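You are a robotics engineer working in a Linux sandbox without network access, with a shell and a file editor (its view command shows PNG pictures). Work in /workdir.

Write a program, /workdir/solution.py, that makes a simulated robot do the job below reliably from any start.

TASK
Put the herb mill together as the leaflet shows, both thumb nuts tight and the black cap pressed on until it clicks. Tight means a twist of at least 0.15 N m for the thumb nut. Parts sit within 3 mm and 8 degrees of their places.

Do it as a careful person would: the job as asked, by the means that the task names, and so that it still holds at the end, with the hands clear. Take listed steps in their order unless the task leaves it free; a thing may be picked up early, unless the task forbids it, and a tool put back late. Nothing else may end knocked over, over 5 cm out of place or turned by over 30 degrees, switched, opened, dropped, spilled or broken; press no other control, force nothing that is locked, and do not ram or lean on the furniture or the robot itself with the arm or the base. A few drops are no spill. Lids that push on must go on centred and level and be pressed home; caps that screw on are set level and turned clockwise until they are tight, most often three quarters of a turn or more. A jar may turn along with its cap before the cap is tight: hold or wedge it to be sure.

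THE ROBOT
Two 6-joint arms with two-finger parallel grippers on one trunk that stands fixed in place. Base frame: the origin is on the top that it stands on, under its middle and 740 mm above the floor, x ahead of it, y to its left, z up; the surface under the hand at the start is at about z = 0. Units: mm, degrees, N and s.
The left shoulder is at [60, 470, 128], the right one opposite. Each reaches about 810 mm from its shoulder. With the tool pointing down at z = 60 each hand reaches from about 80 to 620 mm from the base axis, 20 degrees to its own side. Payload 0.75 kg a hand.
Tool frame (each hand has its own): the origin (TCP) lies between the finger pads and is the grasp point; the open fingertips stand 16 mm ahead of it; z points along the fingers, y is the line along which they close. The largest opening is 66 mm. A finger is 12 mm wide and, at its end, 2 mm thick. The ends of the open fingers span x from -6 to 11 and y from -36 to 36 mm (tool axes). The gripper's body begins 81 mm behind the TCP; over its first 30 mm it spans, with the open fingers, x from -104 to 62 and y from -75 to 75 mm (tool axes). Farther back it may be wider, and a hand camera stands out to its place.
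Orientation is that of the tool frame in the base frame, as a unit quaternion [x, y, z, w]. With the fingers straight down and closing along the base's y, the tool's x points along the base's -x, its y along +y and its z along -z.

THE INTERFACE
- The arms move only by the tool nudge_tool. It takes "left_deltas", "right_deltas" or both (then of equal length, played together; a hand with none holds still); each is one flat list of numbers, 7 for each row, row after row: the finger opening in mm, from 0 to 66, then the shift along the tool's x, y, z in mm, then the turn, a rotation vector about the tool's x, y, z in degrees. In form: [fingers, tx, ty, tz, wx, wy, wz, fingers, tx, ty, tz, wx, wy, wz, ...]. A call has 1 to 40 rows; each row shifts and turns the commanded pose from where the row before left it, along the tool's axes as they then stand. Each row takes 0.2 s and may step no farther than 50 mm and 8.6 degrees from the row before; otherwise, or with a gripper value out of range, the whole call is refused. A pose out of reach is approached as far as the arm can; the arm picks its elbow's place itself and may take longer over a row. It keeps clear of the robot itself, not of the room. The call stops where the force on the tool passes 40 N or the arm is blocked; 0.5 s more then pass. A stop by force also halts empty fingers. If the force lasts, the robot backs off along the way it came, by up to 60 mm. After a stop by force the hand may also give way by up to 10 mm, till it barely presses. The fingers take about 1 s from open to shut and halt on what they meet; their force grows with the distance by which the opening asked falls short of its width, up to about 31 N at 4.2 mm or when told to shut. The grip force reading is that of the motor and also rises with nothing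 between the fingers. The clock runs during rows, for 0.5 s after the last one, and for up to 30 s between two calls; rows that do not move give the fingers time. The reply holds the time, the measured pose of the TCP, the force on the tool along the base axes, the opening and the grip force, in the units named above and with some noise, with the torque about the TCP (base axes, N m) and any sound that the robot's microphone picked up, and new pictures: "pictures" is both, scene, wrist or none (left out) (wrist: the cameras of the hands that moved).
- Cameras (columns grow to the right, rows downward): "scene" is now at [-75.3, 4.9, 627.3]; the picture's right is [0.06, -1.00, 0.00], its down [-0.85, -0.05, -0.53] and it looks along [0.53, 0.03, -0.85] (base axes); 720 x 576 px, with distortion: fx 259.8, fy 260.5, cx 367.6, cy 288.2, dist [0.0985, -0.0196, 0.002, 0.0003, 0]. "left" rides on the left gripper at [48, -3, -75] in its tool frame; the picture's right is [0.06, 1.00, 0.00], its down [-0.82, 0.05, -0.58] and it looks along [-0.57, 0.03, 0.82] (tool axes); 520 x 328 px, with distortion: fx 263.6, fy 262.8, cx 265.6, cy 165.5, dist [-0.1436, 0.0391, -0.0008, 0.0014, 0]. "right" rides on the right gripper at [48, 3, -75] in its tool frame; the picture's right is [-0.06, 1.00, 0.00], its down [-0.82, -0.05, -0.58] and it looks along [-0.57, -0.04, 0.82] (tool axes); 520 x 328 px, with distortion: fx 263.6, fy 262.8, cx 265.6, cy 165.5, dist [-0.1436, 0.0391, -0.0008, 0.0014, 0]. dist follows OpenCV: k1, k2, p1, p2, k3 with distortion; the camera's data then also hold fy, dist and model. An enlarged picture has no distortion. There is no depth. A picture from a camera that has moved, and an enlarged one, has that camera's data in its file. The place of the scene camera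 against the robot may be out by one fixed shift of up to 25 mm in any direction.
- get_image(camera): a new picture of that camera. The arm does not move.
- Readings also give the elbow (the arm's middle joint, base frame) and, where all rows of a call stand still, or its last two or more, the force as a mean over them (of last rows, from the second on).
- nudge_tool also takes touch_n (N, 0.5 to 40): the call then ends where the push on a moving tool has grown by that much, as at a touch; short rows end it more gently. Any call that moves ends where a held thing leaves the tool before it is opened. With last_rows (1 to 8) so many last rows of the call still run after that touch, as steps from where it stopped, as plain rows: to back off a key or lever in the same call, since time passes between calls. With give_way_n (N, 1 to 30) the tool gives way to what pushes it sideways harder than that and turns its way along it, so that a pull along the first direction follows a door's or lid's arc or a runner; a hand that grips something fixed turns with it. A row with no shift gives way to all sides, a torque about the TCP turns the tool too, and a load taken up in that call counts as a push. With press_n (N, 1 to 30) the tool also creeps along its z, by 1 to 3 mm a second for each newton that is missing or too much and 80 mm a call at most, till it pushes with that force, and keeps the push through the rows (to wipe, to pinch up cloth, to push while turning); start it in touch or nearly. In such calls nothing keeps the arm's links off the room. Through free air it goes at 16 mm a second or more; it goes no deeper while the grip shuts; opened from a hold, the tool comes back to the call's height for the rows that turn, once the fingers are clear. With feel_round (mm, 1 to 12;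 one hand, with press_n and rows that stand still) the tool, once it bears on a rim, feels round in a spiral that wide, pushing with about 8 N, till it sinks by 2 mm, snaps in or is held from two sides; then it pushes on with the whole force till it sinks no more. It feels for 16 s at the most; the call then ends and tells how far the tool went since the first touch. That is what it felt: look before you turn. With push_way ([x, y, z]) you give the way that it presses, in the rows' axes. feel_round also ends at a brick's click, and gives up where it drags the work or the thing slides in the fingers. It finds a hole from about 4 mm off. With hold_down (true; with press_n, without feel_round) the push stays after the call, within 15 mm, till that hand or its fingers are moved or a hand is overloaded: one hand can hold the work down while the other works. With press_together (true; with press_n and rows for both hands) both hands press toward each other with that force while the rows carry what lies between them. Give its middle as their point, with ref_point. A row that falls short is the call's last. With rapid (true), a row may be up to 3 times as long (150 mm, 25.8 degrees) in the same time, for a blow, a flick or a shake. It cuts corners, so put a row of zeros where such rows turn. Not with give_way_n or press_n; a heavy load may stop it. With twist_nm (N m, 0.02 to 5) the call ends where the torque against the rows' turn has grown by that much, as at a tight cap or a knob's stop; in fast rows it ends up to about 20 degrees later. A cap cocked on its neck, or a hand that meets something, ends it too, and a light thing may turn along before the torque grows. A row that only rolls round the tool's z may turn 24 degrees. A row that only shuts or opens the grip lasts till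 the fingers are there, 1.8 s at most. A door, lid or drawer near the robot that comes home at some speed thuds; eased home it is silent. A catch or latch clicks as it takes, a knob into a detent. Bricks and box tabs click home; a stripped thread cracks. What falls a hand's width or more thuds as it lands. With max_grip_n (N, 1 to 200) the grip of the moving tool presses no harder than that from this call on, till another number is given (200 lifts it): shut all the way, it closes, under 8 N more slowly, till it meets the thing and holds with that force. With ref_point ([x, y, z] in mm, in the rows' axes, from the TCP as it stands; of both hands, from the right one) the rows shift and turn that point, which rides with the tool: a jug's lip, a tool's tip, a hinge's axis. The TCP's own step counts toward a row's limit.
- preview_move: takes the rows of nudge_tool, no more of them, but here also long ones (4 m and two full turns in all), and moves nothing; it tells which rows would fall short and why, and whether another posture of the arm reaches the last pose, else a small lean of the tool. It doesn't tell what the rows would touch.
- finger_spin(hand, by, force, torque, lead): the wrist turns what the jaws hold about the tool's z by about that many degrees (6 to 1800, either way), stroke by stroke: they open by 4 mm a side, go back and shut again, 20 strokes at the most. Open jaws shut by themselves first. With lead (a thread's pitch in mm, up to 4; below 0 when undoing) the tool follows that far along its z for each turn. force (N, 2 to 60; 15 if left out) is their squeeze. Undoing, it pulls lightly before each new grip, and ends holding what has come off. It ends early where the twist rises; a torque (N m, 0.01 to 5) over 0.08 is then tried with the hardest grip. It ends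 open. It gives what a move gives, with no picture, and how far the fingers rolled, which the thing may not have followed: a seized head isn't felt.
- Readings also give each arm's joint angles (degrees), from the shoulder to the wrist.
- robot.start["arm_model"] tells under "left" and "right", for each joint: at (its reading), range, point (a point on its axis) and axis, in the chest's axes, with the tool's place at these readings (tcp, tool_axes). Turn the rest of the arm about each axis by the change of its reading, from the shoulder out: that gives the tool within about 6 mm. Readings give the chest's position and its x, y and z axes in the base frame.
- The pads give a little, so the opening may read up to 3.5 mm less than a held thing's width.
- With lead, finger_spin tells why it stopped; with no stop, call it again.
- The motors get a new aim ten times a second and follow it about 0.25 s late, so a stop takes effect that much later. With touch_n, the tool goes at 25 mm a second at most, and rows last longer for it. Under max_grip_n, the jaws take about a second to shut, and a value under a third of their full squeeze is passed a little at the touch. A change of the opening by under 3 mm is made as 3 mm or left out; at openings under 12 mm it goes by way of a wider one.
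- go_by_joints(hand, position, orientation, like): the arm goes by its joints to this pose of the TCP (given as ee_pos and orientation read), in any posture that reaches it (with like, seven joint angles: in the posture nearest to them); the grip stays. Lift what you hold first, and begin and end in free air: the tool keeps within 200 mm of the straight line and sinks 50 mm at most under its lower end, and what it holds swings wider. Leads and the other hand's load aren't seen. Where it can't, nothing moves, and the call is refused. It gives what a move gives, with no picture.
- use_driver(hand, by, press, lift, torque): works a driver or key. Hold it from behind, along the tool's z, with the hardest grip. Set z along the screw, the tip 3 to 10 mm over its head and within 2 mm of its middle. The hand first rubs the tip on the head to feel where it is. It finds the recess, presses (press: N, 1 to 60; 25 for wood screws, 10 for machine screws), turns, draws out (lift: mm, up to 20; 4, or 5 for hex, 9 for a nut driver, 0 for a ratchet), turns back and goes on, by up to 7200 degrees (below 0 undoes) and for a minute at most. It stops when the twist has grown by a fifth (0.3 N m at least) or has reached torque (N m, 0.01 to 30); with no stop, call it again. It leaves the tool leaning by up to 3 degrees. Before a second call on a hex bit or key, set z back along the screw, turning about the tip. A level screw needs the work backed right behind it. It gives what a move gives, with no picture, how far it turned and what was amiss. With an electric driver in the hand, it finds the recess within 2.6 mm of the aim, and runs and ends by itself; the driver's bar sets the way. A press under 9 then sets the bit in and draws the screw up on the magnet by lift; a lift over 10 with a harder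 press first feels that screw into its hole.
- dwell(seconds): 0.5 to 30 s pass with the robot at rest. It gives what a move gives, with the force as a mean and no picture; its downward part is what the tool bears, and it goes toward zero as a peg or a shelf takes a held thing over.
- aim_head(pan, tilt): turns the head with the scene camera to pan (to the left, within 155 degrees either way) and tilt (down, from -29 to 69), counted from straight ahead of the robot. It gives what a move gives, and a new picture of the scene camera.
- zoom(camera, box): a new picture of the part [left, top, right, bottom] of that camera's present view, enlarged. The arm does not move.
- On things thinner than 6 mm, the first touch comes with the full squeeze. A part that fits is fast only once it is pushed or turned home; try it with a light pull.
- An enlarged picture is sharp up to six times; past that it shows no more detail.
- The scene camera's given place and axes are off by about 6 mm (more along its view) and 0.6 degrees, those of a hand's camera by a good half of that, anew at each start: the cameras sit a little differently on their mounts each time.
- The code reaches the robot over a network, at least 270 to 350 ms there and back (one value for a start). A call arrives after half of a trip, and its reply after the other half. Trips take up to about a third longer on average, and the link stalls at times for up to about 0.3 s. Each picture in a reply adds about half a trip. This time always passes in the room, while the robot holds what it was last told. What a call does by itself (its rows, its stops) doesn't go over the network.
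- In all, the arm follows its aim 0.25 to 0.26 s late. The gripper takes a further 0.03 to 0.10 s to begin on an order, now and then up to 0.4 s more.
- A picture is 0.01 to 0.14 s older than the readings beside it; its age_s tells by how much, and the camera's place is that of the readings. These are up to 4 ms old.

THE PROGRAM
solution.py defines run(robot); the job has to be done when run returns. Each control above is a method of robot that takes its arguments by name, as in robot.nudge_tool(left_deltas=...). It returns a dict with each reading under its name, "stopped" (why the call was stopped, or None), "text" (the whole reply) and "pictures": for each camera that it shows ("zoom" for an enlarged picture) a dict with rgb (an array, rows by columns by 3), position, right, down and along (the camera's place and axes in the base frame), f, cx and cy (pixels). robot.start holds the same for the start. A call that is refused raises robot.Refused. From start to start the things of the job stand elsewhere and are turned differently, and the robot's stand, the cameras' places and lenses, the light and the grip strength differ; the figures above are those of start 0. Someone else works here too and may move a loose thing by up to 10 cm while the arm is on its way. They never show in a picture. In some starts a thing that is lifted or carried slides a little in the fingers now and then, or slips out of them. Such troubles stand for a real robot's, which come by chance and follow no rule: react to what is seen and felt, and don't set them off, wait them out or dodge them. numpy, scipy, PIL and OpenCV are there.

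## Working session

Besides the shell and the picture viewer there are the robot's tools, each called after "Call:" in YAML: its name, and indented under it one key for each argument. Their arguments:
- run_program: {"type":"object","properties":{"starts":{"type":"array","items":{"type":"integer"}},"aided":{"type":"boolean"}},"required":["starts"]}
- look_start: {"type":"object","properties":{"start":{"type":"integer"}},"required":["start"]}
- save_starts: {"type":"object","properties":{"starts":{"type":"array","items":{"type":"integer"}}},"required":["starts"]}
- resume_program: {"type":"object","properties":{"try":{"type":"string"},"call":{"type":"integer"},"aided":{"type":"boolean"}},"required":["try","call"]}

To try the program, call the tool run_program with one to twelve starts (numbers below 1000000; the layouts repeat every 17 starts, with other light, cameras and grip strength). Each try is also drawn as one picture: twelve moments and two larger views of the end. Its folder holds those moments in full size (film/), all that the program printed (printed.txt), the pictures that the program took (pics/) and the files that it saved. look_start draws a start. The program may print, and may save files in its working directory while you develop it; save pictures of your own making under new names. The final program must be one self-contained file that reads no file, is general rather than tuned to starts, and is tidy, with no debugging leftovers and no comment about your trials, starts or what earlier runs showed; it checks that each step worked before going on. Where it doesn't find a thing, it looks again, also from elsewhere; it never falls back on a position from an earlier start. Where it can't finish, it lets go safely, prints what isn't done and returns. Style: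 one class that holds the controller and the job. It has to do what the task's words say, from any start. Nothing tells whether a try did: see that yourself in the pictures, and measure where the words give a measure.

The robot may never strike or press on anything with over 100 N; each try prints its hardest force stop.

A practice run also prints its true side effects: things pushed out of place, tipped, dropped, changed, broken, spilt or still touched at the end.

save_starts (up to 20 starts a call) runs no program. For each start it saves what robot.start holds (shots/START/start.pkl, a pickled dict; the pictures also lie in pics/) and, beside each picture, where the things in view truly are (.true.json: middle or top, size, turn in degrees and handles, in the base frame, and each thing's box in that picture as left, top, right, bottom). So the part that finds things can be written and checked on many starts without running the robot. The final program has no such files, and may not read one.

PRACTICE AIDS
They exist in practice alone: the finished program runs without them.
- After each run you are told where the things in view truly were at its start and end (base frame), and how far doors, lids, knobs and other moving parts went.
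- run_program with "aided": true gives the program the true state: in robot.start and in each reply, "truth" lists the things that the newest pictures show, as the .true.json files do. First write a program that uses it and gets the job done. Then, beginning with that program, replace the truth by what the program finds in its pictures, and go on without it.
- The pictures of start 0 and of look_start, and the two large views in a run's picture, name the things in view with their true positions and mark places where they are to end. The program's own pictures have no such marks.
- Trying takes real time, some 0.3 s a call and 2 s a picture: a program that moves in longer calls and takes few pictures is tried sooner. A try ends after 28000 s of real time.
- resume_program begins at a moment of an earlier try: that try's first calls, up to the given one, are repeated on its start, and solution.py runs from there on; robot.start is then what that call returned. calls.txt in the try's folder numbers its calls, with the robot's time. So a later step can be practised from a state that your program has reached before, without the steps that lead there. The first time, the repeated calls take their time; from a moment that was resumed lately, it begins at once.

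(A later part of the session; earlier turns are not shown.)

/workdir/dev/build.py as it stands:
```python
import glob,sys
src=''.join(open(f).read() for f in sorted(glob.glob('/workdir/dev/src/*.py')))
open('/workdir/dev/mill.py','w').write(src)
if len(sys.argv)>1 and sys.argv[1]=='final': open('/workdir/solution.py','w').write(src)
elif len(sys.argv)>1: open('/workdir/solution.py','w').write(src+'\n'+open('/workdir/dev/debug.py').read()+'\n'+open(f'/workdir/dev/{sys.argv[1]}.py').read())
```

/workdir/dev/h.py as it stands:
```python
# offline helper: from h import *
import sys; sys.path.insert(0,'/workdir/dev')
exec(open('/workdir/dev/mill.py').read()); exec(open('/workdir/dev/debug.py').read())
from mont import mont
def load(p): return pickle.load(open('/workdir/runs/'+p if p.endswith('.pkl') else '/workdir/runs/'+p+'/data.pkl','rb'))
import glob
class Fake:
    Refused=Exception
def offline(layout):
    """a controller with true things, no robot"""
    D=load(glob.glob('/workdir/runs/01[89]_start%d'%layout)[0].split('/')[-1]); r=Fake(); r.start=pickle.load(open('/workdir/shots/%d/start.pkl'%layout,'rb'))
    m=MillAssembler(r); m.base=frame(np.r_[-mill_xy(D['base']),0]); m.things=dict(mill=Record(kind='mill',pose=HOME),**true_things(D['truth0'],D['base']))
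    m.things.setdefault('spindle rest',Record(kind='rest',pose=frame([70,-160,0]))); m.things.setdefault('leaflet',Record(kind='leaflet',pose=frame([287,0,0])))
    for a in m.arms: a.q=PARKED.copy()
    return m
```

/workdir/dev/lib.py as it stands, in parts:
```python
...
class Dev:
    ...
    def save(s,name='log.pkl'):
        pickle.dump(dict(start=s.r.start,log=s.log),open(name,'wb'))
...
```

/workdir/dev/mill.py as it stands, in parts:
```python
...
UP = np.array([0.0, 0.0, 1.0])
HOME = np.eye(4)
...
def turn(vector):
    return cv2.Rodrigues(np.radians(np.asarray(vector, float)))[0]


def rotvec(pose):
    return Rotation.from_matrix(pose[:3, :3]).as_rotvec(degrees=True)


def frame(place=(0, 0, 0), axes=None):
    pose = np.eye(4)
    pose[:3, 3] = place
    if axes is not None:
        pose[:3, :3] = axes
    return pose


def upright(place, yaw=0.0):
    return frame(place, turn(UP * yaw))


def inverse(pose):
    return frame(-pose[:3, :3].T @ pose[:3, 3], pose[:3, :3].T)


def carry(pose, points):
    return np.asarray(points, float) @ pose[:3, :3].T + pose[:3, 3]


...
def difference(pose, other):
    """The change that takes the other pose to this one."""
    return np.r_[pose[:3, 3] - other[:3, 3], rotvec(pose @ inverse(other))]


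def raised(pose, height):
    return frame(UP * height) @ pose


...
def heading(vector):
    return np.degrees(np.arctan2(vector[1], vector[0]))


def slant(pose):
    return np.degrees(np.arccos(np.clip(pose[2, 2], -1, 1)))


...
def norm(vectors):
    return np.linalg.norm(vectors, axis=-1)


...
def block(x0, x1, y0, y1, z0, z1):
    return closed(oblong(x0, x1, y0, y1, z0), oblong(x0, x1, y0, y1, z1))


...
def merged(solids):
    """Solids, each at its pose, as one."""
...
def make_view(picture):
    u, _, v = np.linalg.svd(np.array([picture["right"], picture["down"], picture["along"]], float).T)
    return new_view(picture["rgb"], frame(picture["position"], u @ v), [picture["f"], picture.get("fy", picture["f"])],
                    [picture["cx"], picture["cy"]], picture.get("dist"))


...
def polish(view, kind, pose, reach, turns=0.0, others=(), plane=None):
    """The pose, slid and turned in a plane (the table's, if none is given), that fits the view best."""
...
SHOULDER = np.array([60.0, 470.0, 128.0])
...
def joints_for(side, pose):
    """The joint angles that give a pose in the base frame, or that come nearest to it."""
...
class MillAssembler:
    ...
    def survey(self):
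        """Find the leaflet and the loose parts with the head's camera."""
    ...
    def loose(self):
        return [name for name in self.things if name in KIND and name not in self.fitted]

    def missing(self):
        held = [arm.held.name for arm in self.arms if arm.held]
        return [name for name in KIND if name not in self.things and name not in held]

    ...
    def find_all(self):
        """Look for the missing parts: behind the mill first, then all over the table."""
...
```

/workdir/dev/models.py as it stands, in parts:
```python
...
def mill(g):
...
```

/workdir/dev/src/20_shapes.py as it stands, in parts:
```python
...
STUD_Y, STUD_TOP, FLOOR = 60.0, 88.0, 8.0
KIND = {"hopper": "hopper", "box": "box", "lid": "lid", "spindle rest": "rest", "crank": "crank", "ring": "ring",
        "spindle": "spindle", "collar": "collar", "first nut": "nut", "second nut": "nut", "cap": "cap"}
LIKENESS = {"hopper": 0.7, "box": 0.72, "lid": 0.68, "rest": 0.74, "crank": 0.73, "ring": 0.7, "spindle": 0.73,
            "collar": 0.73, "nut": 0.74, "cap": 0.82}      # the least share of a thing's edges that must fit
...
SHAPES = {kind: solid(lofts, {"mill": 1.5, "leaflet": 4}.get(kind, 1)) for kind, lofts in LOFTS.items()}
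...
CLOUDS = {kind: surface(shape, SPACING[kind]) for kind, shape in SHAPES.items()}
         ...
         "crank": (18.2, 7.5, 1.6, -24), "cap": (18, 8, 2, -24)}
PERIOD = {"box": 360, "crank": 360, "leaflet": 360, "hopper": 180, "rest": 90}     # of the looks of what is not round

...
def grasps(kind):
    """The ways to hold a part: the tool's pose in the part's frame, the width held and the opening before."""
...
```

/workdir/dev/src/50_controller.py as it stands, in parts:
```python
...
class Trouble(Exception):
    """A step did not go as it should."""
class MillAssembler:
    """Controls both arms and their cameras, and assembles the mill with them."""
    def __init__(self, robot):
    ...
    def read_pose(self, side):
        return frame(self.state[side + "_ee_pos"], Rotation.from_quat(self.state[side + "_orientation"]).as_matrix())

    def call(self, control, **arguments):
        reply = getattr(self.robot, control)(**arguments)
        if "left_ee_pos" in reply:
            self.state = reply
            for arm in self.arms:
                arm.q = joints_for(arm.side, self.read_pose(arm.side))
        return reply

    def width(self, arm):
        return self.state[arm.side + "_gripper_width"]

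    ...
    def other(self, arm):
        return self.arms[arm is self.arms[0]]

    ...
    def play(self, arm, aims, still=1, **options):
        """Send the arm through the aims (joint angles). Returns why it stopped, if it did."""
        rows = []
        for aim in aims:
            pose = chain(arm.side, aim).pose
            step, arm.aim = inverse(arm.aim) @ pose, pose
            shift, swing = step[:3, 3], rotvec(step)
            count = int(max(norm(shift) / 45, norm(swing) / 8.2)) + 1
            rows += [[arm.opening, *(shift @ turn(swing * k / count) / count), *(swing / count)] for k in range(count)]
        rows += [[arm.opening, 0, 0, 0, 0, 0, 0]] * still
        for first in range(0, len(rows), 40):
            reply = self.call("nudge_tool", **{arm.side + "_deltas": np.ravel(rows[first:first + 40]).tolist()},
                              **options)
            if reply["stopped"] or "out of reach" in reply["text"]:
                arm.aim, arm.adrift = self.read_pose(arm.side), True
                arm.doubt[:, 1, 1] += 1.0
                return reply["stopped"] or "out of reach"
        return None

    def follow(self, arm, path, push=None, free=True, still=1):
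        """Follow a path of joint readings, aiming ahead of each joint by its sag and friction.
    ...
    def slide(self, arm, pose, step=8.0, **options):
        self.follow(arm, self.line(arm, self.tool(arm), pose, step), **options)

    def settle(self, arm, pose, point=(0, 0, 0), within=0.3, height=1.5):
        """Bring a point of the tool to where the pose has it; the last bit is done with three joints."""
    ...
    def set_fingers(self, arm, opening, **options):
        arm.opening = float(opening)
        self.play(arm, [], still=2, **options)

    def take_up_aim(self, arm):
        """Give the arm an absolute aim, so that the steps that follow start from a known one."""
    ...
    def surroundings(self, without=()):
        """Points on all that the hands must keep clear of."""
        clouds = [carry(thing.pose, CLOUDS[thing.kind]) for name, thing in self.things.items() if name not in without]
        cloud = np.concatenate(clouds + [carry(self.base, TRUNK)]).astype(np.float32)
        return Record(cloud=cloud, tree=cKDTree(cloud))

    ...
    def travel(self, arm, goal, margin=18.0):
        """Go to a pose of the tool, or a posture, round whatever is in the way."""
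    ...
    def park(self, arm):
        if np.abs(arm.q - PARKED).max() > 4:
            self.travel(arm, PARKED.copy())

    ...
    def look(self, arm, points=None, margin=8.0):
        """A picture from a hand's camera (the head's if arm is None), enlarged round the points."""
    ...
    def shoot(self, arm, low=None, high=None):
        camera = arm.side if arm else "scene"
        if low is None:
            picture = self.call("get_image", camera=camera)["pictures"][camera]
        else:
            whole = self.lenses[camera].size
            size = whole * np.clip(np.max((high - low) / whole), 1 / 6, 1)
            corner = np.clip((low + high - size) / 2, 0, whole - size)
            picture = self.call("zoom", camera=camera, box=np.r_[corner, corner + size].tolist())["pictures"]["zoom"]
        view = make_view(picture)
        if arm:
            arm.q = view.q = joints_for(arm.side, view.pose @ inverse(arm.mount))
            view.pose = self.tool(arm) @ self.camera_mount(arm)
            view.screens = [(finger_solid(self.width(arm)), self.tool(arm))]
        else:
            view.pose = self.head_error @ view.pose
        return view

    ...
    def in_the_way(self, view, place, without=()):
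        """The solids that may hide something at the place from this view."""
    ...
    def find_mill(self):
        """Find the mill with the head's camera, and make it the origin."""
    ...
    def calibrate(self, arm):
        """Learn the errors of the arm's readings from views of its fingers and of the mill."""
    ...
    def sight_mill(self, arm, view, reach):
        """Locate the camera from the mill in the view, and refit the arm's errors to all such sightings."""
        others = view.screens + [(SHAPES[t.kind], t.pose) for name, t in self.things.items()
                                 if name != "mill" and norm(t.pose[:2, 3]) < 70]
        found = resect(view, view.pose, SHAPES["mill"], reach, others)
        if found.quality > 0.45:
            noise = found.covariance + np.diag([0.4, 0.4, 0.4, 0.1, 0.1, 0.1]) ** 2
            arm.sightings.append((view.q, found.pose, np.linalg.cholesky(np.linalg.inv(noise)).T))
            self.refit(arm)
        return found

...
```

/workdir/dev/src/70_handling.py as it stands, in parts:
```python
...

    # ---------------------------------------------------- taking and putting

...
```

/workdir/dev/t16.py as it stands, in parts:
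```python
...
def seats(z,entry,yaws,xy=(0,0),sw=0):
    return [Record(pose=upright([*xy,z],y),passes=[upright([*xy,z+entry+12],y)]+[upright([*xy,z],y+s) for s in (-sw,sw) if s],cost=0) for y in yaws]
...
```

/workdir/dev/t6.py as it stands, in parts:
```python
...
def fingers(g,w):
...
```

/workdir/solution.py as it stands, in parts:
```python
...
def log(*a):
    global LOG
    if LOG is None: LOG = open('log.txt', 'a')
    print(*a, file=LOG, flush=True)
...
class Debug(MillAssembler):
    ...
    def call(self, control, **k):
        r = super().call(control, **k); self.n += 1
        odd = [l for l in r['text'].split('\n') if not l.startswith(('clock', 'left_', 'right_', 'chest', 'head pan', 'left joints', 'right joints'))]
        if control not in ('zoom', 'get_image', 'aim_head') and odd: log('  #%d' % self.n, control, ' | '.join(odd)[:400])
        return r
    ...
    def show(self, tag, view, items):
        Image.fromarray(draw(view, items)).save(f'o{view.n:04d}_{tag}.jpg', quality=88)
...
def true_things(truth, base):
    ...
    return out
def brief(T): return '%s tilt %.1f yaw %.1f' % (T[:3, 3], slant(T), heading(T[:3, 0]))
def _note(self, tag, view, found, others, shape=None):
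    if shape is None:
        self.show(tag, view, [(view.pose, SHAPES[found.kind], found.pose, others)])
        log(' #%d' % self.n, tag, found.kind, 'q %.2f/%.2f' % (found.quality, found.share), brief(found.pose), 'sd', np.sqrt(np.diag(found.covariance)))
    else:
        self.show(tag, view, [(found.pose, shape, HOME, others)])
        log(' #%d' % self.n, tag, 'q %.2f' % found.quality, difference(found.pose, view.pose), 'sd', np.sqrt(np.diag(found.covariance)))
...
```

```bash
cd /workdir/runs; cat 023_start3/log.txt | cut -c1-420; tail -32 023_start3/calls.txt | tr '\n' ';'
```

```text
 #79 inspect ring q 0.91/1.00 [ -12.27 -146.91   -0.68] tilt 0.0 yaw 0.0 sd [0.25 0.25 0.26 0.25 0.25 0.01]
 #81 inspect ring q 0.94/1.00 [ -12.5  -146.96   -0.69] tilt 0.1 yaw -0.0 sd [0.14 0.14 0.12 0.15 0.15 0.01]
 #87 regard ring q 0.77/1.00 [ -14.26 -147.43   23.45] tilt 0.5 yaw -0.3 sd [0.13 0.24 0.09 0.5  0.78 0.15]
 #89 orient q 0.89 [-0.03 -0.86 -0.09  0.09 -0.   -0.09] sd [1.2  0.93 0.95 0.28 0.29 0.25]
 #89 regard ring q 0.79/1.00 [ -0.98   2.   179.37] tilt 0.7 yaw -60.2 sd [0.23 0.41 0.1  0.56 0.83 0.24]
 #89 above t 192 tool [ -3.57  -7.17 204.26] part [ -0.98   2.   179.37] tilt 0.7 yaw -60.2 F [-1.4 -1.4 -1. ] M [-0.12 -0.01  0.01] w 45.1 lag [ 0.26 -0.47 -1.28 -0.19  0.02  0.27]
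   truth {'ring': '[ -1.   2. 180.] yaw -165 tilt 0'}
 #90 gate t 198 tool [  0.09  -9.93 102.78] part [ 2.64 -1.26 77.71] tilt 0.5 yaw -59.9 F [0.2 0.7 1.4] M [-0.08  0.02  0.  ] w 45.1 lag [-0.17 -0.91  0.09  0.22 -0.71 -0.18]
 #91 orient q 0.83 [ 0.86  0.79 -0.01 -0.19  0.09  0.16] sd [0.38 0.31 0.43 0.24 0.2  0.2 ]
 #91 regard ring q 0.84/1.00 [ 3.58 -1.18 76.09] tilt 0.4 yaw -59.8 sd [0.35 0.66 0.19 0.75 0.9  0.55]
 #91 gate t 198 tool [  0.92 -10.4  101.6 ] part [ 3.58 -1.18 76.09] tilt 0.4 yaw -59.8 F [0.2 0.7 1.4] M [-0.08  0.02  0.  ] w 45.1 lag [-0.05 -0.82 -0.24  0.01 -0.54  0.02]
   truth {'ring': '[ 3. -2. 77.] yaw -165 tilt 1'}
 #99 settled t 210 tool [ -3.07  -6.07 101.88] part [-0.26  3.61 76.56] tilt 0.8 yaw -60.3 F [ 0.4  0.8 -1. ] M [-0.03  0.08 -0.02] w 45.1 lag [ 0.12 -1.24 -0.91 -0.37  0.02  0.02]
  #100 nudge_tool the right tool went since the first touch: [-1.4, -2.3, -5.4] | stopped in row 3 (right hand): it sank and bears again, or is held from two sides; the commanded pose is now the measured one
 #100 felt t 222 tool [-3.41 -8.08 94.27] part [-0.05  2.04 69.19] tilt 2.1 yaw -60.6 F [1.1 1.  0.9] M [-0.11  0.04  0.  ] w 44.7 lag [0. 0. 0. 0. 0. 0.]
 #101 orient q 0.77 [ 0.27  0.46  0.06 -0.02  0.09 -0.06] sd [0.32 0.23 0.33 0.19 0.17 0.19]
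 #101 regard ring q 0.74/1.00 [-0.13  0.52 69.09] tilt 5.2 yaw -60.5 sd [0.41 0.72 0.18 0.72 0.9  0.61]
 #101 after t 222 tool [-3.23 -8.99 93.66] part [-0.13  0.52 69.09] tilt 5.2 yaw -60.5 F [1.1 1.  0.9] M [-0.11  0.04  0.  ] w 44.7 lag [ 0.13  0.14 -0.35 -0.36  0.09  0.37]
   truth {'ring': '[ 0.  0. 67.] yaw -163 tilt 5'}
 #102 aimed t 224 tool [-3.3  -7.86 94.27] part [-0.22  1.65 69.7 ] tilt 5.2 yaw -60.4 F [ 0.8  0.1 -0.8] M [ 0.02 -0.02 -0.03] w 44.7 lag [ 0.05 -1.41 -0.48 -0.06 -0.29 -0.02]
 #106 settled t 229 tool [ -0.01  -7.1  100.81] part [ 2.3   0.12 75.4 ] tilt 0.4 yaw -59.7 F [-0.9 -2.4 -2.7] M [ 0.04 -0.04  0.02] w 44.7 lag [ 0.09 -1.43 -0.75  0.16 -0.38 -0.06]
  #107 nudge_tool the right tool went since the first touch: [-4.0, -2.6, -7.3] | stopped in row 3 (right hand): it sank and bears again, or is held from two sides; the commanded pose is now the measured one
 #107 felt t 241 tool [-2.38 -6.92 93.59] part [ 0.22  1.29 68.5 ] tilt 2.0 yaw -59.6 F [ 1.2 -0.1  1. ] M [-0.05  0.15  0.04] w 44.7 lag [0. 0. 0. 0. 0. 0.]
 #108 orient q 0.80 [ 0.12 -0.4   0.09 -0.07  0.    0.  ] sd [0.3  0.23 0.31 0.19 0.17 0.17]
 #108 regard ring q 0.74/1.00 [ 0.03 -0.58 68.03] tilt 1.3 yaw -59.6 sd [0.42 0.73 0.18 0.7  0.91 0.57]
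 #108 after t 241 tool [-2.4  -8.5  92.99] part [ 0.03 -0.58 68.03] tilt 1.3 yaw -59.6 F [ 1.2 -0.1  1. ] M [-0.05  0.15  0.04] w 44.7 lag [ 0.09  0.12 -0.31 -0.2   0.1   0.19]
   truth {'ring': '[ 0. -1. 68.] yaw -162 tilt 1'}
 #109 aimed t 242 tool [-2.47 -7.37 93.58] part [-0.04  0.53 68.61] tilt 1.3 yaw -59.5 F [-0.1 -0.1 -2.8] M [ 0.04 -0.04  0.01] w 44.7 lag [ 0.03 -1.54 -0.47  0.25 -0.66 -0.05]
 #113 settled t 248 tool [ -4.62  -9.07 101.16] part [-2.51 -1.79 75.98] tilt 0.3 yaw -59.7 F [ 2.6  2.7 -1.4] M [-0.06  0.    0.03] w 44.7 lag [ 0.14 -1.4  -0.77 -0.01 -0.25  0.08]
  #114 nudge_tool the right tool went since the first touch: [0.8, -1.2, -0.3]
 #114 felt t 267 tool [-1.91 -7.85 93.22] part [ 0.82  0.77 68.53] tilt 3.1 yaw -59.9 F [5.3 7.5 7.6] M [0.04 0.35 0.23] w 44.7 lag [ 0.5  -0.86 -4.49 -2.54  6.    2.8 ]
 #115 orient q 0.79 [-0.06  0.3  -0.03  0.04 -0.02 -0.04] sd [0.31 0.22 0.31 0.18 0.17 0.18]
 #115 regard ring q 0.74/1.00 [ 0.61 -0.17 67.91] tilt 1.9 yaw -60.0 sd [0.46 0.79 0.19 0.72 0.91 0.58]
 #115 after t 267 tool [-2.1  -8.65 92.62] part [ 0.61 -0.17 67.91] tilt 1.9 yaw -60.0 F [5.3 7.5 7.6] M [0.04 0.35 0.23] w 44.7 lag [ 0.56 -0.7  -4.89 -2.66  6.25  2.93]
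   truth {'ring': '[ 0. -1. 68.] yaw -162 tilt 2'}
 #116 aimed t 268 tool [-1.89 -7.45 93.36] part [ 0.83  1.09 68.66] tilt 2.1 yaw -60.0 F [ 0.6  2.4 -1. ] M [-0.06  0.01 -0.05] w 44.7 lag [ 0.09 -1.45 -0.55  0.13 -0.34  0.06]
85 181.7 s nudge_tool;86 184.3 s nudge_tool;87 184.6 s zoom;88 191.7 s nudge_tool;89 192.1 s zoom;90 198.5 s nudge_tool;91 198.8 s zoom;92 200.9 s nudge_tool;93 202.2 s nudge_tool;94 203.4 s nudge_tool;95 204.7 s nudge_tool;96 206.0 s nudge_tool;97 207.2 s nudge_tool;98 208.5 s nudge_tool;99 209.7 s nudge_tool;100 222.0 s nudge_tool;101 222.4 s zoom;102 223.7 s go_by_joints;103 225.6 s nudge_tool;104 226.8 s nudge_tool;105 228.0 s nudge_tool;106 229.3 s nudge_tool;107 240.8 s nudge_tool;108 241.2 s zoom;109 242.5 s go_by_joints;110 244.3 s nudge_tool;111 245.6 s nudge_tool;112 246.9 s nudge_tool;113 248.1 s nudge_tool;114 266.7 s nudge_tool;115 267.0 s zoom;116 268.4 s go_by_joints;
```

```bash
cd /workdir/dev; ls ../runs/*/log.pkl | tail -12; python3 - <<'E'
from h import *
import glob
for path in sorted(glob.glob('/workdir/runs/*/log.pkl'))[-4:]:
    D=pickle.load(open(path,'rb')); L=D['log']; print(path,list(D))
    def rd(s,side): return frame(s[side+'_ee_pos'],Rotation.from_quat(s[side+'_orientation']).as_matrix())
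    st=D.get('start')
    if st:
        for side in ('left','right'):
            M=inverse(rd(st,side))@make_view(st['pictures'][side]).pose; print('start',side,M[:3,3],rotvec(M))
    n=0
    for l in L:
        for k,p in (l['reply'].get('pictures') or {}).items():
            side=l['args'].get('camera',k)
            if side=='scene': continue
            s=l['reply'] if 'left_ee_pos' in l['reply'] else l['state']
            M=inverse(rd(s,side))@make_view(p).pose; n+=1
            if n<14: print(side,k,'own' if s is l['reply'] else 'prev',M[:3,3],rotvec(M),p.get('age_s'))
E
```

```text
../runs/003_start0/log.pkl
../runs/004_start0/log.pkl
../runs/004_start2/log.pkl
../runs/006_start0/log.pkl
../runs/007_start0/log.pkl
../runs/008_start0/log.pkl
../runs/008_start1/log.pkl
../runs/008_start3/log.pkl
/workdir/runs/007_start0/log.pkl ['start', 'log']
start left [ 48.29  -2.89 -74.98] [-28.01 -26.48  83.59]
start right [ 47.21   2.94 -73.71] [-26.84 -28.58  90.14]
/workdir/runs/008_start0/log.pkl ['start', 'log']
start left [ 48.29  -2.89 -74.98] [-28.01 -26.48  83.59]
start right [ 47.21   2.94 -73.71] [-26.84 -28.58  90.14]
/workdir/runs/008_start1/log.pkl ['start', 'log']
start left [ 48.46  -3.05 -74.75] [-28.15 -26.48  83.73]
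start right [ 47.6    3.52 -73.55] [-26.9  -28.53  90.18]
/workdir/runs/008_start3/log.pkl ['start', 'log']
start left [ 48.43  -2.64 -74.39] [-28.06 -26.53  83.48]
start right [ 47.51   2.39 -73.69] [-26.93 -28.46  90.  ]
```

```bash
cd /workdir/dev; python3 - <<'E'
from h import *
import glob
for path in sorted(glob.glob('/workdir/runs/*/log.pkl'))[:-4]:
    D=pickle.load(open(path,'rb')); L=D['log']; print(path,list(D))
    def rd(s,side): return frame(s[side+'_ee_pos'],Rotation.from_quat(s[side+'_orientation']).as_matrix())
    n=0; R={}
    for l in L:
        for k,p in (l['reply'].get('pictures') or {}).items():
            side=l['args'].get('camera',k)
            if side=='scene': continue
            s=l['reply'] if 'left_ee_pos' in l['reply'] else l['state']
            M=inverse(rd(s,side))@make_view(p).pose
            R.setdefault((side,k,'own' if s is l['reply'] else 'prev'),[]).append(np.r_[M[:3,3],rotvec(M)])
    for k,v in R.items(): print(k,len(v),np.median(v,0),np.std(v,0))
E
```

```text
/workdir/runs/003_start0/log.pkl ['start', 'log']
('left', 'left', 'prev') 8 [ 48.17  -2.83 -74.79 -28.04 -26.45  83.56] [0.45 0.57 1.03 0.08 0.11 0.05]
('left', 'zoom', 'prev') 8 [ 48.17  -2.83 -74.79 -28.06 -26.46  83.58] [0.49 0.52 0.65 0.14 0.11 0.05]
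/workdir/runs/004_start0/log.pkl ['start', 'log']
('left', 'zoom', 'prev') 24 [ 48.31  -2.78 -74.6  -28.05 -26.43  83.6 ] [0.22 0.35 0.2  0.17 0.11 0.07]
('right', 'zoom', 'prev') 24 [ 48.48   2.12 -73.76 -26.84 -28.49  90.2 ] [0.45 0.18 0.25 0.05 0.05 0.06]
/workdir/runs/004_start2/log.pkl ['start', 'log']
('left', 'zoom', 'prev') 24 [ 47.96  -2.61 -74.52 -28.16 -26.42  83.51] [0.21 0.47 0.4  0.15 0.16 0.08]
('right', 'zoom', 'prev') 24 [ 48.68   2.32 -74.1  -26.96 -28.54  90.1 ] [0.37 0.24 0.31 0.06 0.06 0.05]
/workdir/runs/006_start0/log.pkl ['start', 'log']
('left', 'left', 'prev') 4 [ 48.48  -2.63 -74.28 -28.07 -26.46  83.68] [0.07 0.08 0.13 0.03 0.04 0.02]
('left', 'zoom', 'prev') 14 [ 48.37  -3.05 -74.51 -28.1  -26.46  83.62] [0.18 0.34 0.21 0.04 0.05 0.04]
('right', 'right', 'prev') 8 [ 47.81   2.63 -73.38 -26.86 -28.58  90.15] [0.56 0.49 0.15 0.04 0.06 0.04]
('right', 'zoom', 'prev') 23 [ 47.56   2.27 -73.38 -26.85 -28.55  90.16] [0.47 0.38 0.23 0.05 0.08 0.04]
```

```bash
cd /workdir/dev; python3 - <<'E'
p='src/50_controller.py'; s=open(p).read()
s=s.replace("""            arm.q = view.q = joints_for(arm.side, view.pose @ inverse(arm.mount))
""","")
s=s.replace("arm.sightings.append((view.q, found.pose","arm.sightings.append((arm.q, found.pose")
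s=s.replace("""            if reply["stopped"] or "out of reach" in reply["text"]:
                arm.aim, arm.adrift = self.read_pose(arm.side), True
                arm.doubt[:, 1, 1] += 1.0
                return""","""            if reply["stopped"] or "out of reach" in reply["text"]:
                arm.aim, arm.adrift = self.read_pose(arm.side), True
                arm.doubt[:, 1, 1] += 1.0
                if "left the tool" in reply["text"]:
                    name, arm.held = arm.held.name if arm.held else "part", None
                    raise Trouble(f"the {name} slipped out of the fingers")
                return""")
open(p,'w').write(s)

p='src/70_handling.py'; s=open(p).read()
i=s.index("    # ---------------------------------------------------- taking and putting")
s=s[:i]+'''    def seats(self, name):
        """The poses that a part may have in its place, each with those that it passes on the way."""
        kind = KIND[name]
        height, gates = SEATS[kind]
        place = [0, {"first nut": STUD_Y, "second nut": -STUD_Y}.get(name, 0), height]
        swing = {"nut": STROKE / 2, "crank": 15}.get(kind, 0)
        yaws = {"hopper": (90, -90), "crank": (-90,)}.get(kind, range(0, 360, 15))
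        return [Record(pose=upright(place, yaw), cost=0, passes=[raised(upright(place, yaw), gates[0] + 12)] + [
            upright(place, yaw + way * swing) for way in (1, -1) if swing]) for yaw in yaws]

    def free_spots(self, name):
        """Places on the table with room for a part, the handiest for both arms first."""
        room, radius = self.surroundings([name]), norm(CLOUDS[KIND[name]][:, :2]).max()
        low = cKDTree(room.cloud[room.cloud[:, 2] < 130, :2])
        spots = carry(self.base, [(x, y, 0) for x in range(140, 501, 30) for y in range(-300, 301, 30)])
        gaps = low.query(spots[:, :2])[0] - radius
        reach = np.max([norm(spots - carry(self.base, SHOULDER * [1, sign, 0])) for sign in (1, -1)], 0)
        return [spots[k] for k in np.argsort(reach - 2 * np.minimum(gaps, 45)) if gaps[k] > 18]

    def plan_relay(self, name, seats, choices):
        """The best way to put a part down elsewhere, so that it can be taken to its place from there."""
        kind, found = KIND[name], []
        for spot in self.free_spots(name)[:40]:
            for yaw in range(0, PERIOD.get(kind, 1), 30):
                onward = self.plan(name, upright(spot, yaw), seats, choices)
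                yaws = [yaw] if kind in PERIOD else range(0, 360, 30)
                stops = [Record(pose=upright(spot, y), passes=[], cost=onward.cost) for y in yaws] if onward else []
                found += filter(None, [stops and self.plan(name, self.things[name].pose, stops, grasps(kind))])
            if len(found) > 3:
                break
        if not found:
            raise Trouble(f"no hand can bring the {name} to its place")
        return min(found, key=lambda plan: plan.cost)

    # ---------------------------------------------------- taking and putting

    def inspect(self, arm, name, reach):
        """Measure the pose of a part that stands before the hand."""
        thing = self.things[name]
        view = self.look(arm, carry(thing.pose, CLOUDS[thing.kind]), reach + 5)
        others = self.in_the_way(view, thing.pose[:3, 3], [name])
        found = refine(view, thing.kind, polish(view, thing.kind, thing.pose, reach, reach, others).pose, others,
                       (3, 3, 2, 0.6, 0.6, 3), (9, 7, 5, 4, 3, 2, 1.5))
        if found.quality < LIKENESS[thing.kind] - 0.2:
            del self.things[name]
            raise Trouble(f"the {name} is not where it was")
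        thing.pose = found.pose

    def grasp(self, name, plan):
        """Close the fingers on a part with the planned hand and grasp."""
        arm, grasp, thing = plan.arm, plan.grasp, self.things[name]
        self.park(self.other(arm))
        self.set_fingers(arm, grasp.opening)
        self.travel(arm, thing.pose @ grasp.pose @ frame(UP * -45))
        self.inspect(arm, name, 14)
        self.slide(arm, thing.pose @ grasp.pose @ frame(UP * -18))
        self.inspect(arm, name, 4)
        self.slide(arm, thing.pose @ grasp.pose, 4)
        self.settle(arm, thing.pose @ grasp.pose, UP * 12, 1.0, 1.0)
        self.set_fingers(arm, 0)
        if not -4.5 < self.width(arm) - grasp.width < 2:
            self.let_go(arm, grasp.opening)
            raise Trouble(f"the fingers missed the {name}")
        in_hand = inverse(self.tool(arm)) @ thing.pose
        in_hand[1, 3] -= carry(in_hand @ grasp.pose, UP * 12)[1]
        arm.held = Record(name=name, kind=thing.kind, pose=in_hand, grasp=grasp)
        del self.things[name]

    def lift(self, arm):
        self.slide(arm, raised(self.tool(arm), 25), 4, free=False)
        self.regard(arm, self.look(arm, carry(self.load(arm), CLOUDS[arm.held.kind]), 8), 4)

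    def load(self, arm):
        """The pose of the part in the hand."""
        return self.tool(arm) @ arm.held.pose

    def regard(self, arm, view, reach):
        """Measure how the part lies in the fingers."""
        held, tool, pose = arm.held, self.tool(arm), self.load(arm)
        grip = tool @ frame(UP * 12, turn([90, 0, 0]))
        others = view.screens + ([(self.assembly(), HOME)] if norm(pose[:2, 3]) < 110 else [])
        pose = polish(view, held.kind, pose, reach, 2.5 * reach, others, grip).pose
        found = refine(view, held.kind, pose, others, (2, 2, 0.5, 1, 1, 4), (9, 7, 5, 4, 3, 2, 1.5), grip)
        if found.quality < LIKENESS[held.kind] - 0.25:
            raise Trouble(f"the {held.name} does not show in the fingers")
        held.pose = inverse(tool) @ found.pose

    def bring(self, arm, pose, step=4.0, **options):
        self.slide(arm, pose @ inverse(arm.held.pose), step, **options)

    def let_go(self, arm, opening):
        """Open the fingers and draw the hand back; what it held stays where it is."""
        if arm.held:
            self.things[arm.held.name] = Record(kind=arm.held.kind, pose=self.load(arm))
        arm.held = None
        self.set_fingers(arm, opening)
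        self.slide(arm, self.tool(arm) @ frame(UP * -45), 5, free=False)

    def put_down(self, arm, pose):
        """Set the held part down on the table."""
        name = arm.held.name
        self.travel(arm, raised(pose, 25) @ inverse(arm.held.pose), 12)
        self.regard(arm, self.look(arm, carry(self.load(arm), CLOUDS[arm.held.kind]), 8), 3)
        self.bring(arm, raised(pose, -3), 3, free=False)
        self.let_go(arm, arm.held.grasp.opening)
        self.things[name].pose = frame((self.things[name].pose - pose)[:3, 3] * [1, 1, 0]) @ pose
        self.inspect(arm, name, 6)

    def fetch(self, name, seats, choices):
        """Take hold of a part so that it can go to one of the seats, passing it on by the table if need be."""
        for _ in range(4):
            plan = self.plan(name, self.things[name].pose, seats, choices)
            if plan:
                self.grasp(name, plan)
                return plan
            plan = self.plan_relay(name, seats, choices)
            self.grasp(name, plan)
            self.lift(plan.arm)
            self.put_down(plan.arm, plan.seat.pose)
        raise Trouble(f"no hand can bring the {name} to its place")

    # ------------------------------------------------------- at the mill

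    def assembly(self):
        return merged([(SHAPES[self.things[name].kind], self.things[name].pose) for name in ["mill", *self.fitted]])

    def orient(self, arm):
        """Correct the arm's idea of its place, and of what it holds, from a picture of the mill."""
        points = [block(-54, 54, -76, 76, 67, 67).reshape(-1, 3), UP[None] * 175]
        solids = [(SHAPES[self.things[name].kind], self.things[name].pose) for name in self.loose()
                  if norm(self.things[name].pose[:2, 3]) < 110]
        if arm.held:
            points.append(carry(self.load(arm), CLOUDS[arm.held.kind]))
            solids.append((SHAPES[arm.held.kind], self.load(arm)))
        view = self.look(arm, np.concatenate(points), 4)
        found = resect(view, view.pose, self.assembly(), 4, view.screens + solids, (2, 0.5))
        if found.quality > 0.5:
            arm.local = found.pose @ inverse(view.pose) @ arm.local
            view.pose, view.screens = found.pose, [(view.screens[0][0], self.tool(arm))]
        if arm.held:
            self.regard(arm, view, 2)
        return view

    def height(self, arm, seat):
        """How far the held part is above the seat."""
        return self.load(arm)[2, 3] - seat[2, 3]

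    def feel(self, arm, reach, force=4.0):
        """Let the robot feel round for the way in while the part bears on a rim."""
        self.play(arm, [], still=3, press_n=force, feel_round=reach, push_way=(-arm.aim[2, :3]).tolist())
        self.take_up_aim(arm)

    def line_up(self, arm, pose):
        """Hold the part just clear of where it is to enter, right over it."""
        self.bring(arm, pose, free=False)
        self.orient(arm)
        self.settle(arm, pose @ inverse(arm.held.pose), arm.held.pose[:3, 3], 0.5, 1.5)

    def enter(self, arm, seat, gate, sighted):
        """Lower the held part past the height above its seat at which it has to find a hole or a pin."""
        for attempt in range(5):
            if attempt or sighted:
                self.line_up(arm, raised(seat, gate + 3.5))
            else:
                self.bring(arm, raised(seat, gate + 2), free=False)
            self.bring(arm, raised(seat, gate - 6), 2, free=False)
            if self.height(arm, seat) < gate - 3:
                return
            self.feel(arm, 3)
            self.orient(arm)
            if self.height(arm, seat) < gate - 2.5:
                return
        raise Trouble(f"the {arm.held.name} does not find its way onto the mill")

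    def confirm(self, arm, name, seat):
        """Look at a part that was let go of, and count it as fitted if it sits in its place."""
        view, thing = self.orient(arm), self.things[name]
        others = view.screens + [(self.assembly(), HOME)]
        found = refine(view, thing.kind, seat, others, (0.6, 0.6, 3, 3, 3, 3), (12, 9, 7, 5, 4, 3, 2, 1.5))
        thing.pose = found.pose
        miss = difference(found.pose, seat)
        if found.quality < 0.5 or norm(miss[:3]) > 2 or norm(miss[3:]) > 4:
            raise Trouble(f"the {name} does not sit in its place")
        thing.pose = seat
        self.fitted.append(name)

    def set_on(self, name):
        """Bring a part over the mill and lower it onto its seat."""
        plan = self.fetch(name, self.seats(name), grasps(KIND[name]))
        arm, seat, gates = plan.arm, plan.seat.pose, SEATS[KIND[name]][1]
        self.lift(arm)
        self.travel(arm, raised(seat, gates[0] + 14) @ inverse(arm.held.pose), 12)
        self.orient(arm)
        for gate in gates:
            self.enter(arm, seat, gate, True)
        self.bring(arm, raised(seat, 3), free=False)
        self.bring(arm, raised(seat, -4), 2, free=False)
        self.bring(arm, seat, 2, free=False)
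        self.let_go(arm, plan.grasp.opening)
        self.confirm(arm, name, seat)
'''
open(p,'w').write(s)

p='src/20_shapes.py'; s=open(p).read()
s=s.replace('''PERIOD = {''','''# The height of each part in its place, and the heights above that at which it meets a hole or a pin.
SEATS = {"spindle": (52.7, [15.1]), "ring": (67.4, [100, 7]), "hopper": (75.3, [92, 56.4, 12.7]), "nut": (81.2, [6.8]),
         "lid": (123.3, [44.4, 22.8]), "collar": (138.3, [29.4, 7.8]), "crank": (148.3, [19.4, 10.8]), "cap": (160.3, [7.4])}
STROKE = 40.0       # how far the fingers can turn a nut beside the hopper
PERIOD = {''')
open(p,'w').write(s)

p='debug.py'; s=open(p).read()
i=s.index("def _note(")
s=s[:i]+'''import sys
_refine, _resect, M = refine, resect, [None]
def _tag(): return sys._getframe(2).f_code.co_name
def refine(view, kind, pose, others, *a, **k):
    f = _refine(view, kind, pose, others, *a, **k); tag = _tag(); m = M[0]
    if m and hasattr(view, 'n') and tag not in ('search', 'recognise', 'find_leaflet') and tag[0] != '<':
        m.show(tag, view, [(view.pose, SHAPES[kind], f.pose, others)])
        T = true_things(m.state.get('truth') or [], m.base); T = [t for t in T.values() if t.kind == kind]
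        t = min(T, key=lambda t: norm(t.pose[:3, 3] - f.pose[:3, 3])) if T else None
        log(' #%d' % m.n, tag, kind, 'q %.2f/%.2f' % (f.quality, f.share), brief(f.pose), '| true %s t%s y%.0f' % (t.pose[:3, 3].round(), t.tilt, heading(t.pose[:3, 0])) if t else '')
    return f
def resect(view, camera, shape, reach, others=(), *a, **k):
    f = _resect(view, camera, shape, reach, others, *a, **k); tag = _tag(); m = M[0]
    if m and tag == 'orient':
        m.show(tag, view, [(f.pose, shape, HOME, others)]); log(' #%d' % m.n, tag, 'q %.2f' % f.quality, difference(f.pose, view.pose))
    return f
def _truth(self, *names):
    T = true_things(self.state.get('truth') or [], self.base)
    log('   truth', {k: '%s yaw %.0f tilt %s' % (t.pose[:3, 3], heading(t.pose[:3, 0]), t.tilt) for k, t in T.items() if k in names})
def _state(self, arm, tag=''):
    s = self.state; p = arm.side + '_'; f = lambda a: np.array2string(np.asarray(a, float), precision=1)
    log(' #%d' % self.n, tag, 't%.0f' % s['clock'], brief(self.load(arm)) if arm.held else 'tool ' + f(self.tool(arm)[:3, 3]), 'F', f(s[p + 'contact_force']), 'Mz %.2f' % s[p + 'ft_torque'][2], 'w', self.width(arm), 'lag', f(joints_for(arm.side, arm.aim) - arm.q))
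    self.save(str(self.n), True)
def _save(self, tag, quiet=False):
    d = {k: v for k, v in vars(self).items() if k not in ('robot', 'state', 'lenses')}; d['lenses'] = {k: Record(f=v.f, c=v.c, size=v.size, dist=v.dist, pose=v.pose) for k, v in self.lenses.items()}
    os.makedirs('st', exist_ok=True); pickle.dump(d, open('st/%s.pkl' % tag, 'wb'))
    if not quiet: log('=== checkpoint', tag, 'call', self.n, 'clock', self.state['clock'], 'cpu %.0f' % time.process_time())
def restore(cls, robot, path):
    m = cls.__new__(cls); vars(m).update(pickle.load(open('/workdir/runs/' + path + '.pkl', 'rb'))); m.robot = robot; m.state = robot.start; M[0] = m; return m
Debug.truth, Debug.tell, Debug.save = _truth, _state, _save
def _traced(name):
    def f(self, arm, *a, **k):
        r = getattr(MillAssembler, name)(self, arm, *a, **k)
        if hasattr(self, 'lenses'): self.tell(arm, name)
        return r
    setattr(Debug, name, f)
for _n in ('bring', 'settle', 'feel', 'let_go'): _traced(_n)
def _grasp(self, name, plan):
    log('PLAN', name, plan.arm.side, 'cost %.1f' % plan.cost, 'lean %.0f' % (180 - slant(plan.grasp.pose)), 'to', plan.seat.pose[:3, 3].round(), [s.postures[0].round() for s in plan.stations])
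    MillAssembler.grasp(self, name, plan)
Debug.grasp = _grasp
def _init(self, robot): MillAssembler.__init__(self, robot); M[0] = self
Debug.__init__ = _init
def prepare(robot):
    m = Debug(robot); m.find_mill(); m.survey(); log('missing', m.missing(), {k: round(float(t.quality), 2) for k, t in m.things.items() if k != 'mill'})
    for arm in m.arms: m.calibrate(arm); log(arm.side, arm.errors); m.park(arm)
    m.find_all(); log('missing', m.missing()); m.save('ready'); return m
'''
s=s.replace("def brief(T): return '%s tilt %.1f yaw %.1f' % (T[:3, 3], slant(T), heading(T[:3, 0]))","def brief(T): return '%s t%.1f y%.1f' % (np.array2string(T[:3, 3], precision=1), slant(T), heading(T[:3, 0]))")
s=s.replace("r = super().call(control, **k); self.n += 1","r = super().call(control, **k); self.n += 1\n        if 'truth' in r: self.state['truth'] = r['truth']")
open(p,'w').write(s)
E
cat > x6.py <<'E'
def run(robot):
    try:
        m=prepare(robot)
        for name in ('spindle','ring','hopper'):
            m.set_on(name); m.save(name)
    except Exception: log(traceback.format_exc()); print('EXC')
E
python3 build.py x6; python3 - <<'E'
import sys; sys.path.insert(0,'/workdir/dev')
from h import *
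m=offline(3); t=time.process_time()
for n in ('spindle','ring','hopper'): m.things[n].pose=m.seats(n)[0].pose; m.fitted.append(n)
ch=[g for g in grasps('nut') if slant(g.pose)>179]
for n in ('first nut','second nut'):
    print(m.plan(n,m.things[n].pose,m.seats(n),ch) is not None)
    p=m.plan_relay(n,m.seats(n),ch); print(p.arm.side,p.cost,p.seat.pose[:3,3],time.process_time()-t)
E
```

```text
False
right 4.921180710585445 [-120.    0.    0.] 10.124770768
True
right 6.890719938818737 [-120.    0.    0.] 17.151228911
```

Call:
run_program:
  starts: [3,2,12,6]
  aided: true

```text
start 3: the program ran to its end; ended at 315 s after 153 calls; force stops 0; side effects: none; picture: runs/024_start3/film.png
truly, at the start (base frame, mm): mill box middle [208.0, 121.0, 19.0], turned 71.0 degrees; burr spindle middle [486.0, -112.0, 58.0], turned 164.0 degrees; burr ring middle [338.0, -116.0, 10.0], turned -105.0 degrees; mill hopper middle [463.0, 61.0, 24.0], turned 86.0 degrees; hopper lid middle [312.0, 251.0, 8.0], turned 37.0 degrees; setting collar middle [436.0, -292.0, 5.0], turned 113.0 degrees; crank handle middle [336.0, -243.0, 17.0], turned 114.0 degrees; thumb nut middle [273.0, -197.0, 7.0], turned 85.0 degrees; thumb nut middle [248.0, -64.0, 7.0], turned -82.0 degrees; spindle cap middle [224.0, -22.0, 8.0], turned 61.0 degrees; spindle rest middle [420.0, -130.0, 11.0], turned -90.0 degrees; leaflet middle [631.0, -1.0, 133.0], turned -88.0 degrees
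truly, at the end (base frame, mm): mill box middle [208.0, 121.0, 19.0], turned 71.0 degrees; burr spindle middle [350.0, 30.0, 111.0], turned 150.0 degrees; burr ring middle [350.0, 30.0, 78.0], turned -165.0 degrees; mill hopper middle [351.0, 30.0, 100.0], turned 90.0 degrees; hopper lid middle [312.0, 251.0, 8.0], turned 37.0 degrees; setting collar middle [436.0, -292.0, 5.0], turned 113.0 degrees; crank handle middle [336.0, -243.0, 17.0], turned 114.0 degrees; thumb nut middle [273.0, -197.0, 7.0], turned 85.0 degrees; thumb nut middle [248.0, -64.0, 7.0], turned -82.0 degrees; spindle cap middle [224.0, -22.0, 8.0], turned 61.0 degrees; spindle rest middle [420.0, -130.0, 11.0], turned -90.0 degrees; leaflet middle [631.0, -1.0, 133.0], turned -88.0 degrees

start 2: the program ran to its end; ended at 346 s after 159 calls; force stops 0; side effects: none; picture: runs/024_start2/film.png
truly, at the start (base frame, mm): mill box middle [350.0, 251.0, 19.0], turned -70.0 degrees; burr spindle middle [343.0, 167.0, 58.0], turned -142.0 degrees; burr ring middle [359.0, -283.0, 10.0], turned -108.0 degrees; mill hopper middle [559.0, 344.0, 24.0], turned 126.0 degrees; hopper lid middle [239.0, 402.0, 8.0], turned 176.0 degrees; setting collar middle [261.0, -264.0, 5.0], turned -103.0 degrees; crank handle middle [417.0, -465.0, 17.0], turned 43.0 degrees; thumb nut middle [403.0, -392.0, 7.0], turned -158.0 degrees; thumb nut middle [184.0, -57.0, 7.0], turned 16.0 degrees; spindle cap middle [226.0, -25.0, 8.0], turned -159.0 degrees; spindle rest middle [420.0, -130.0, 11.0], turned -90.0 degrees; leaflet middle [600.0, 7.0, 133.0], turned -80.0 degrees
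truly, at the end (base frame, mm): mill box middle [350.0, 251.0, 19.0], turned -70.0 degrees; burr spindle middle [350.0, 29.0, 111.0], turned -98.0 degrees; burr ring middle [350.0, 29.0, 78.0], turned -164.0 degrees; mill hopper middle [351.0, 29.0, 100.0], turned 90.0 degrees; hopper lid middle [239.0, 402.0, 8.0], turned 176.0 degrees; setting collar middle [261.0, -264.0, 5.0], turned -103.0 degrees; crank handle middle [417.0, -465.0, 17.0], turned 43.0 degrees; thumb nut middle [403.0, -392.0, 7.0], turned -158.0 degrees; thumb nut middle [184.0, -57.0, 7.0], turned 16.0 degrees; spindle cap middle [226.0, -25.0, 8.0], turned -159.0 degrees; spindle rest middle [420.0, -130.0, 11.0], turned -90.0 degrees; leaflet middle [600.0, 7.0, 133.0], turned -80.0 degrees

start 12: the program ran to its end; ended at 298 s after 135 calls; force stops 0; side effects: none; picture: runs/024_start12/film.png
truly, at the start (base frame, mm): mill box middle [247.0, 172.0, 19.0], turned 167.0 degrees; burr spindle middle [150.0, -238.0, 58.0], turned -150.0 degrees; burr ring middle [326.0, -143.0, 10.0], turned -108.0 degrees; mill hopper middle [338.0, 348.0, 24.0], turned 85.0 degrees; hopper lid middle [138.0, 301.0, 8.0], turned 103.0 degrees; setting collar middle [193.0, -57.0, 5.0], turned 152.0 degrees; crank handle middle [226.0, 23.0, 17.0], turned 154.0 degrees; thumb nut middle [247.0, -255.0, 7.0], turned 170.0 degrees; thumb nut middle [292.0, -375.0, 7.0], turned -70.0 degrees; spindle cap middle [305.0, -439.0, 8.0], turned 95.0 degrees; spindle rest middle [420.0, -130.0, 11.0], turned -90.0 degrees; leaflet middle [580.0, 144.0, 133.0], turned -103.0 degrees
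truly, at the end (base frame, mm): mill box middle [247.0, 172.0, 19.0], turned 167.0 degrees; burr spindle middle [350.0, 29.0, 111.0], turned 89.0 degrees; burr ring middle [350.0, 30.0, 78.0], turned -179.0 degrees; mill hopper middle [350.0, 29.0, 100.0], turned -90.0 degrees; hopper lid middle [138.0, 301.0, 8.0], turned 103.0 degrees; setting collar middle [193.0, -57.0, 5.0], turned 152.0 degrees; crank handle middle [226.0, 23.0, 17.0], turned 154.0 degrees; thumb nut middle [247.0, -255.0, 7.0], turned 170.0 degrees; thumb nut middle [292.0, -375.0, 7.0], turned -70.0 degrees; spindle cap middle [305.0, -439.0, 8.0], turned 95.0 degrees; spindle rest middle [420.0, -130.0, 11.0], turned -90.0 degrees; leaflet middle [580.0, 144.0, 133.0], turned -103.0 degrees

start 6: the program ran to its end; ended at 244 s after 116 calls; force stops 0; side effects: none; picture: runs/024_start6/film.png
truly, at the start (base frame, mm): mill box middle [205.0, 331.0, 19.0], turned -62.0 degrees; burr spindle middle [407.0, 56.0, 58.0], turned -104.0 degrees; burr ring middle [175.0, 15.0, 10.0], turned 176.0 degrees; mill hopper middle [418.0, 437.0, 24.0], turned -160.0 degrees; hopper lid middle [232.0, 461.0, 8.0], turned 178.0 degrees; setting collar middle [361.0, -225.0, 5.0], turned -103.0 degrees; crank handle middle [182.0, -237.0, 17.0], turned -9.0 degrees; thumb nut middle [183.0, -154.0, 7.0], turned 12.0 degrees; thumb nut middle [65.0, -274.0, 7.0], turned 65.0 degrees; spindle cap middle [214.0, 192.0, 8.0], turned -170.0 degrees; leaflet middle [582.0, 97.0, 133.0], turned -90.0 degrees
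truly, at the end (base frame, mm): mill box middle [205.0, 331.0, 19.0], turned -62.0 degrees; burr spindle middle [300.0, 80.0, 111.0], turned 166.0 degrees; burr ring middle [300.0, 81.0, 78.0], turned 176.0 degrees; mill hopper middle [416.0, 435.0, 24.0], turned -162.0 degrees; hopper lid middle [232.0, 461.0, 8.0], turned 178.0 degrees; setting collar middle [361.0, -225.0, 5.0], turned -103.0 degrees; crank handle middle [182.0, -237.0, 17.0], turned -9.0 degrees; thumb nut middle [183.0, -154.0, 7.0], turned 12.0 degrees; thumb nut middle [65.0, -274.0, 7.0], turned 65.0 degrees; spindle cap middle [214.0, 192.0, 8.0], turned -170.0 degrees; leaflet middle [582.0, 97.0, 133.0], turned -90.0 degrees
EXC
```

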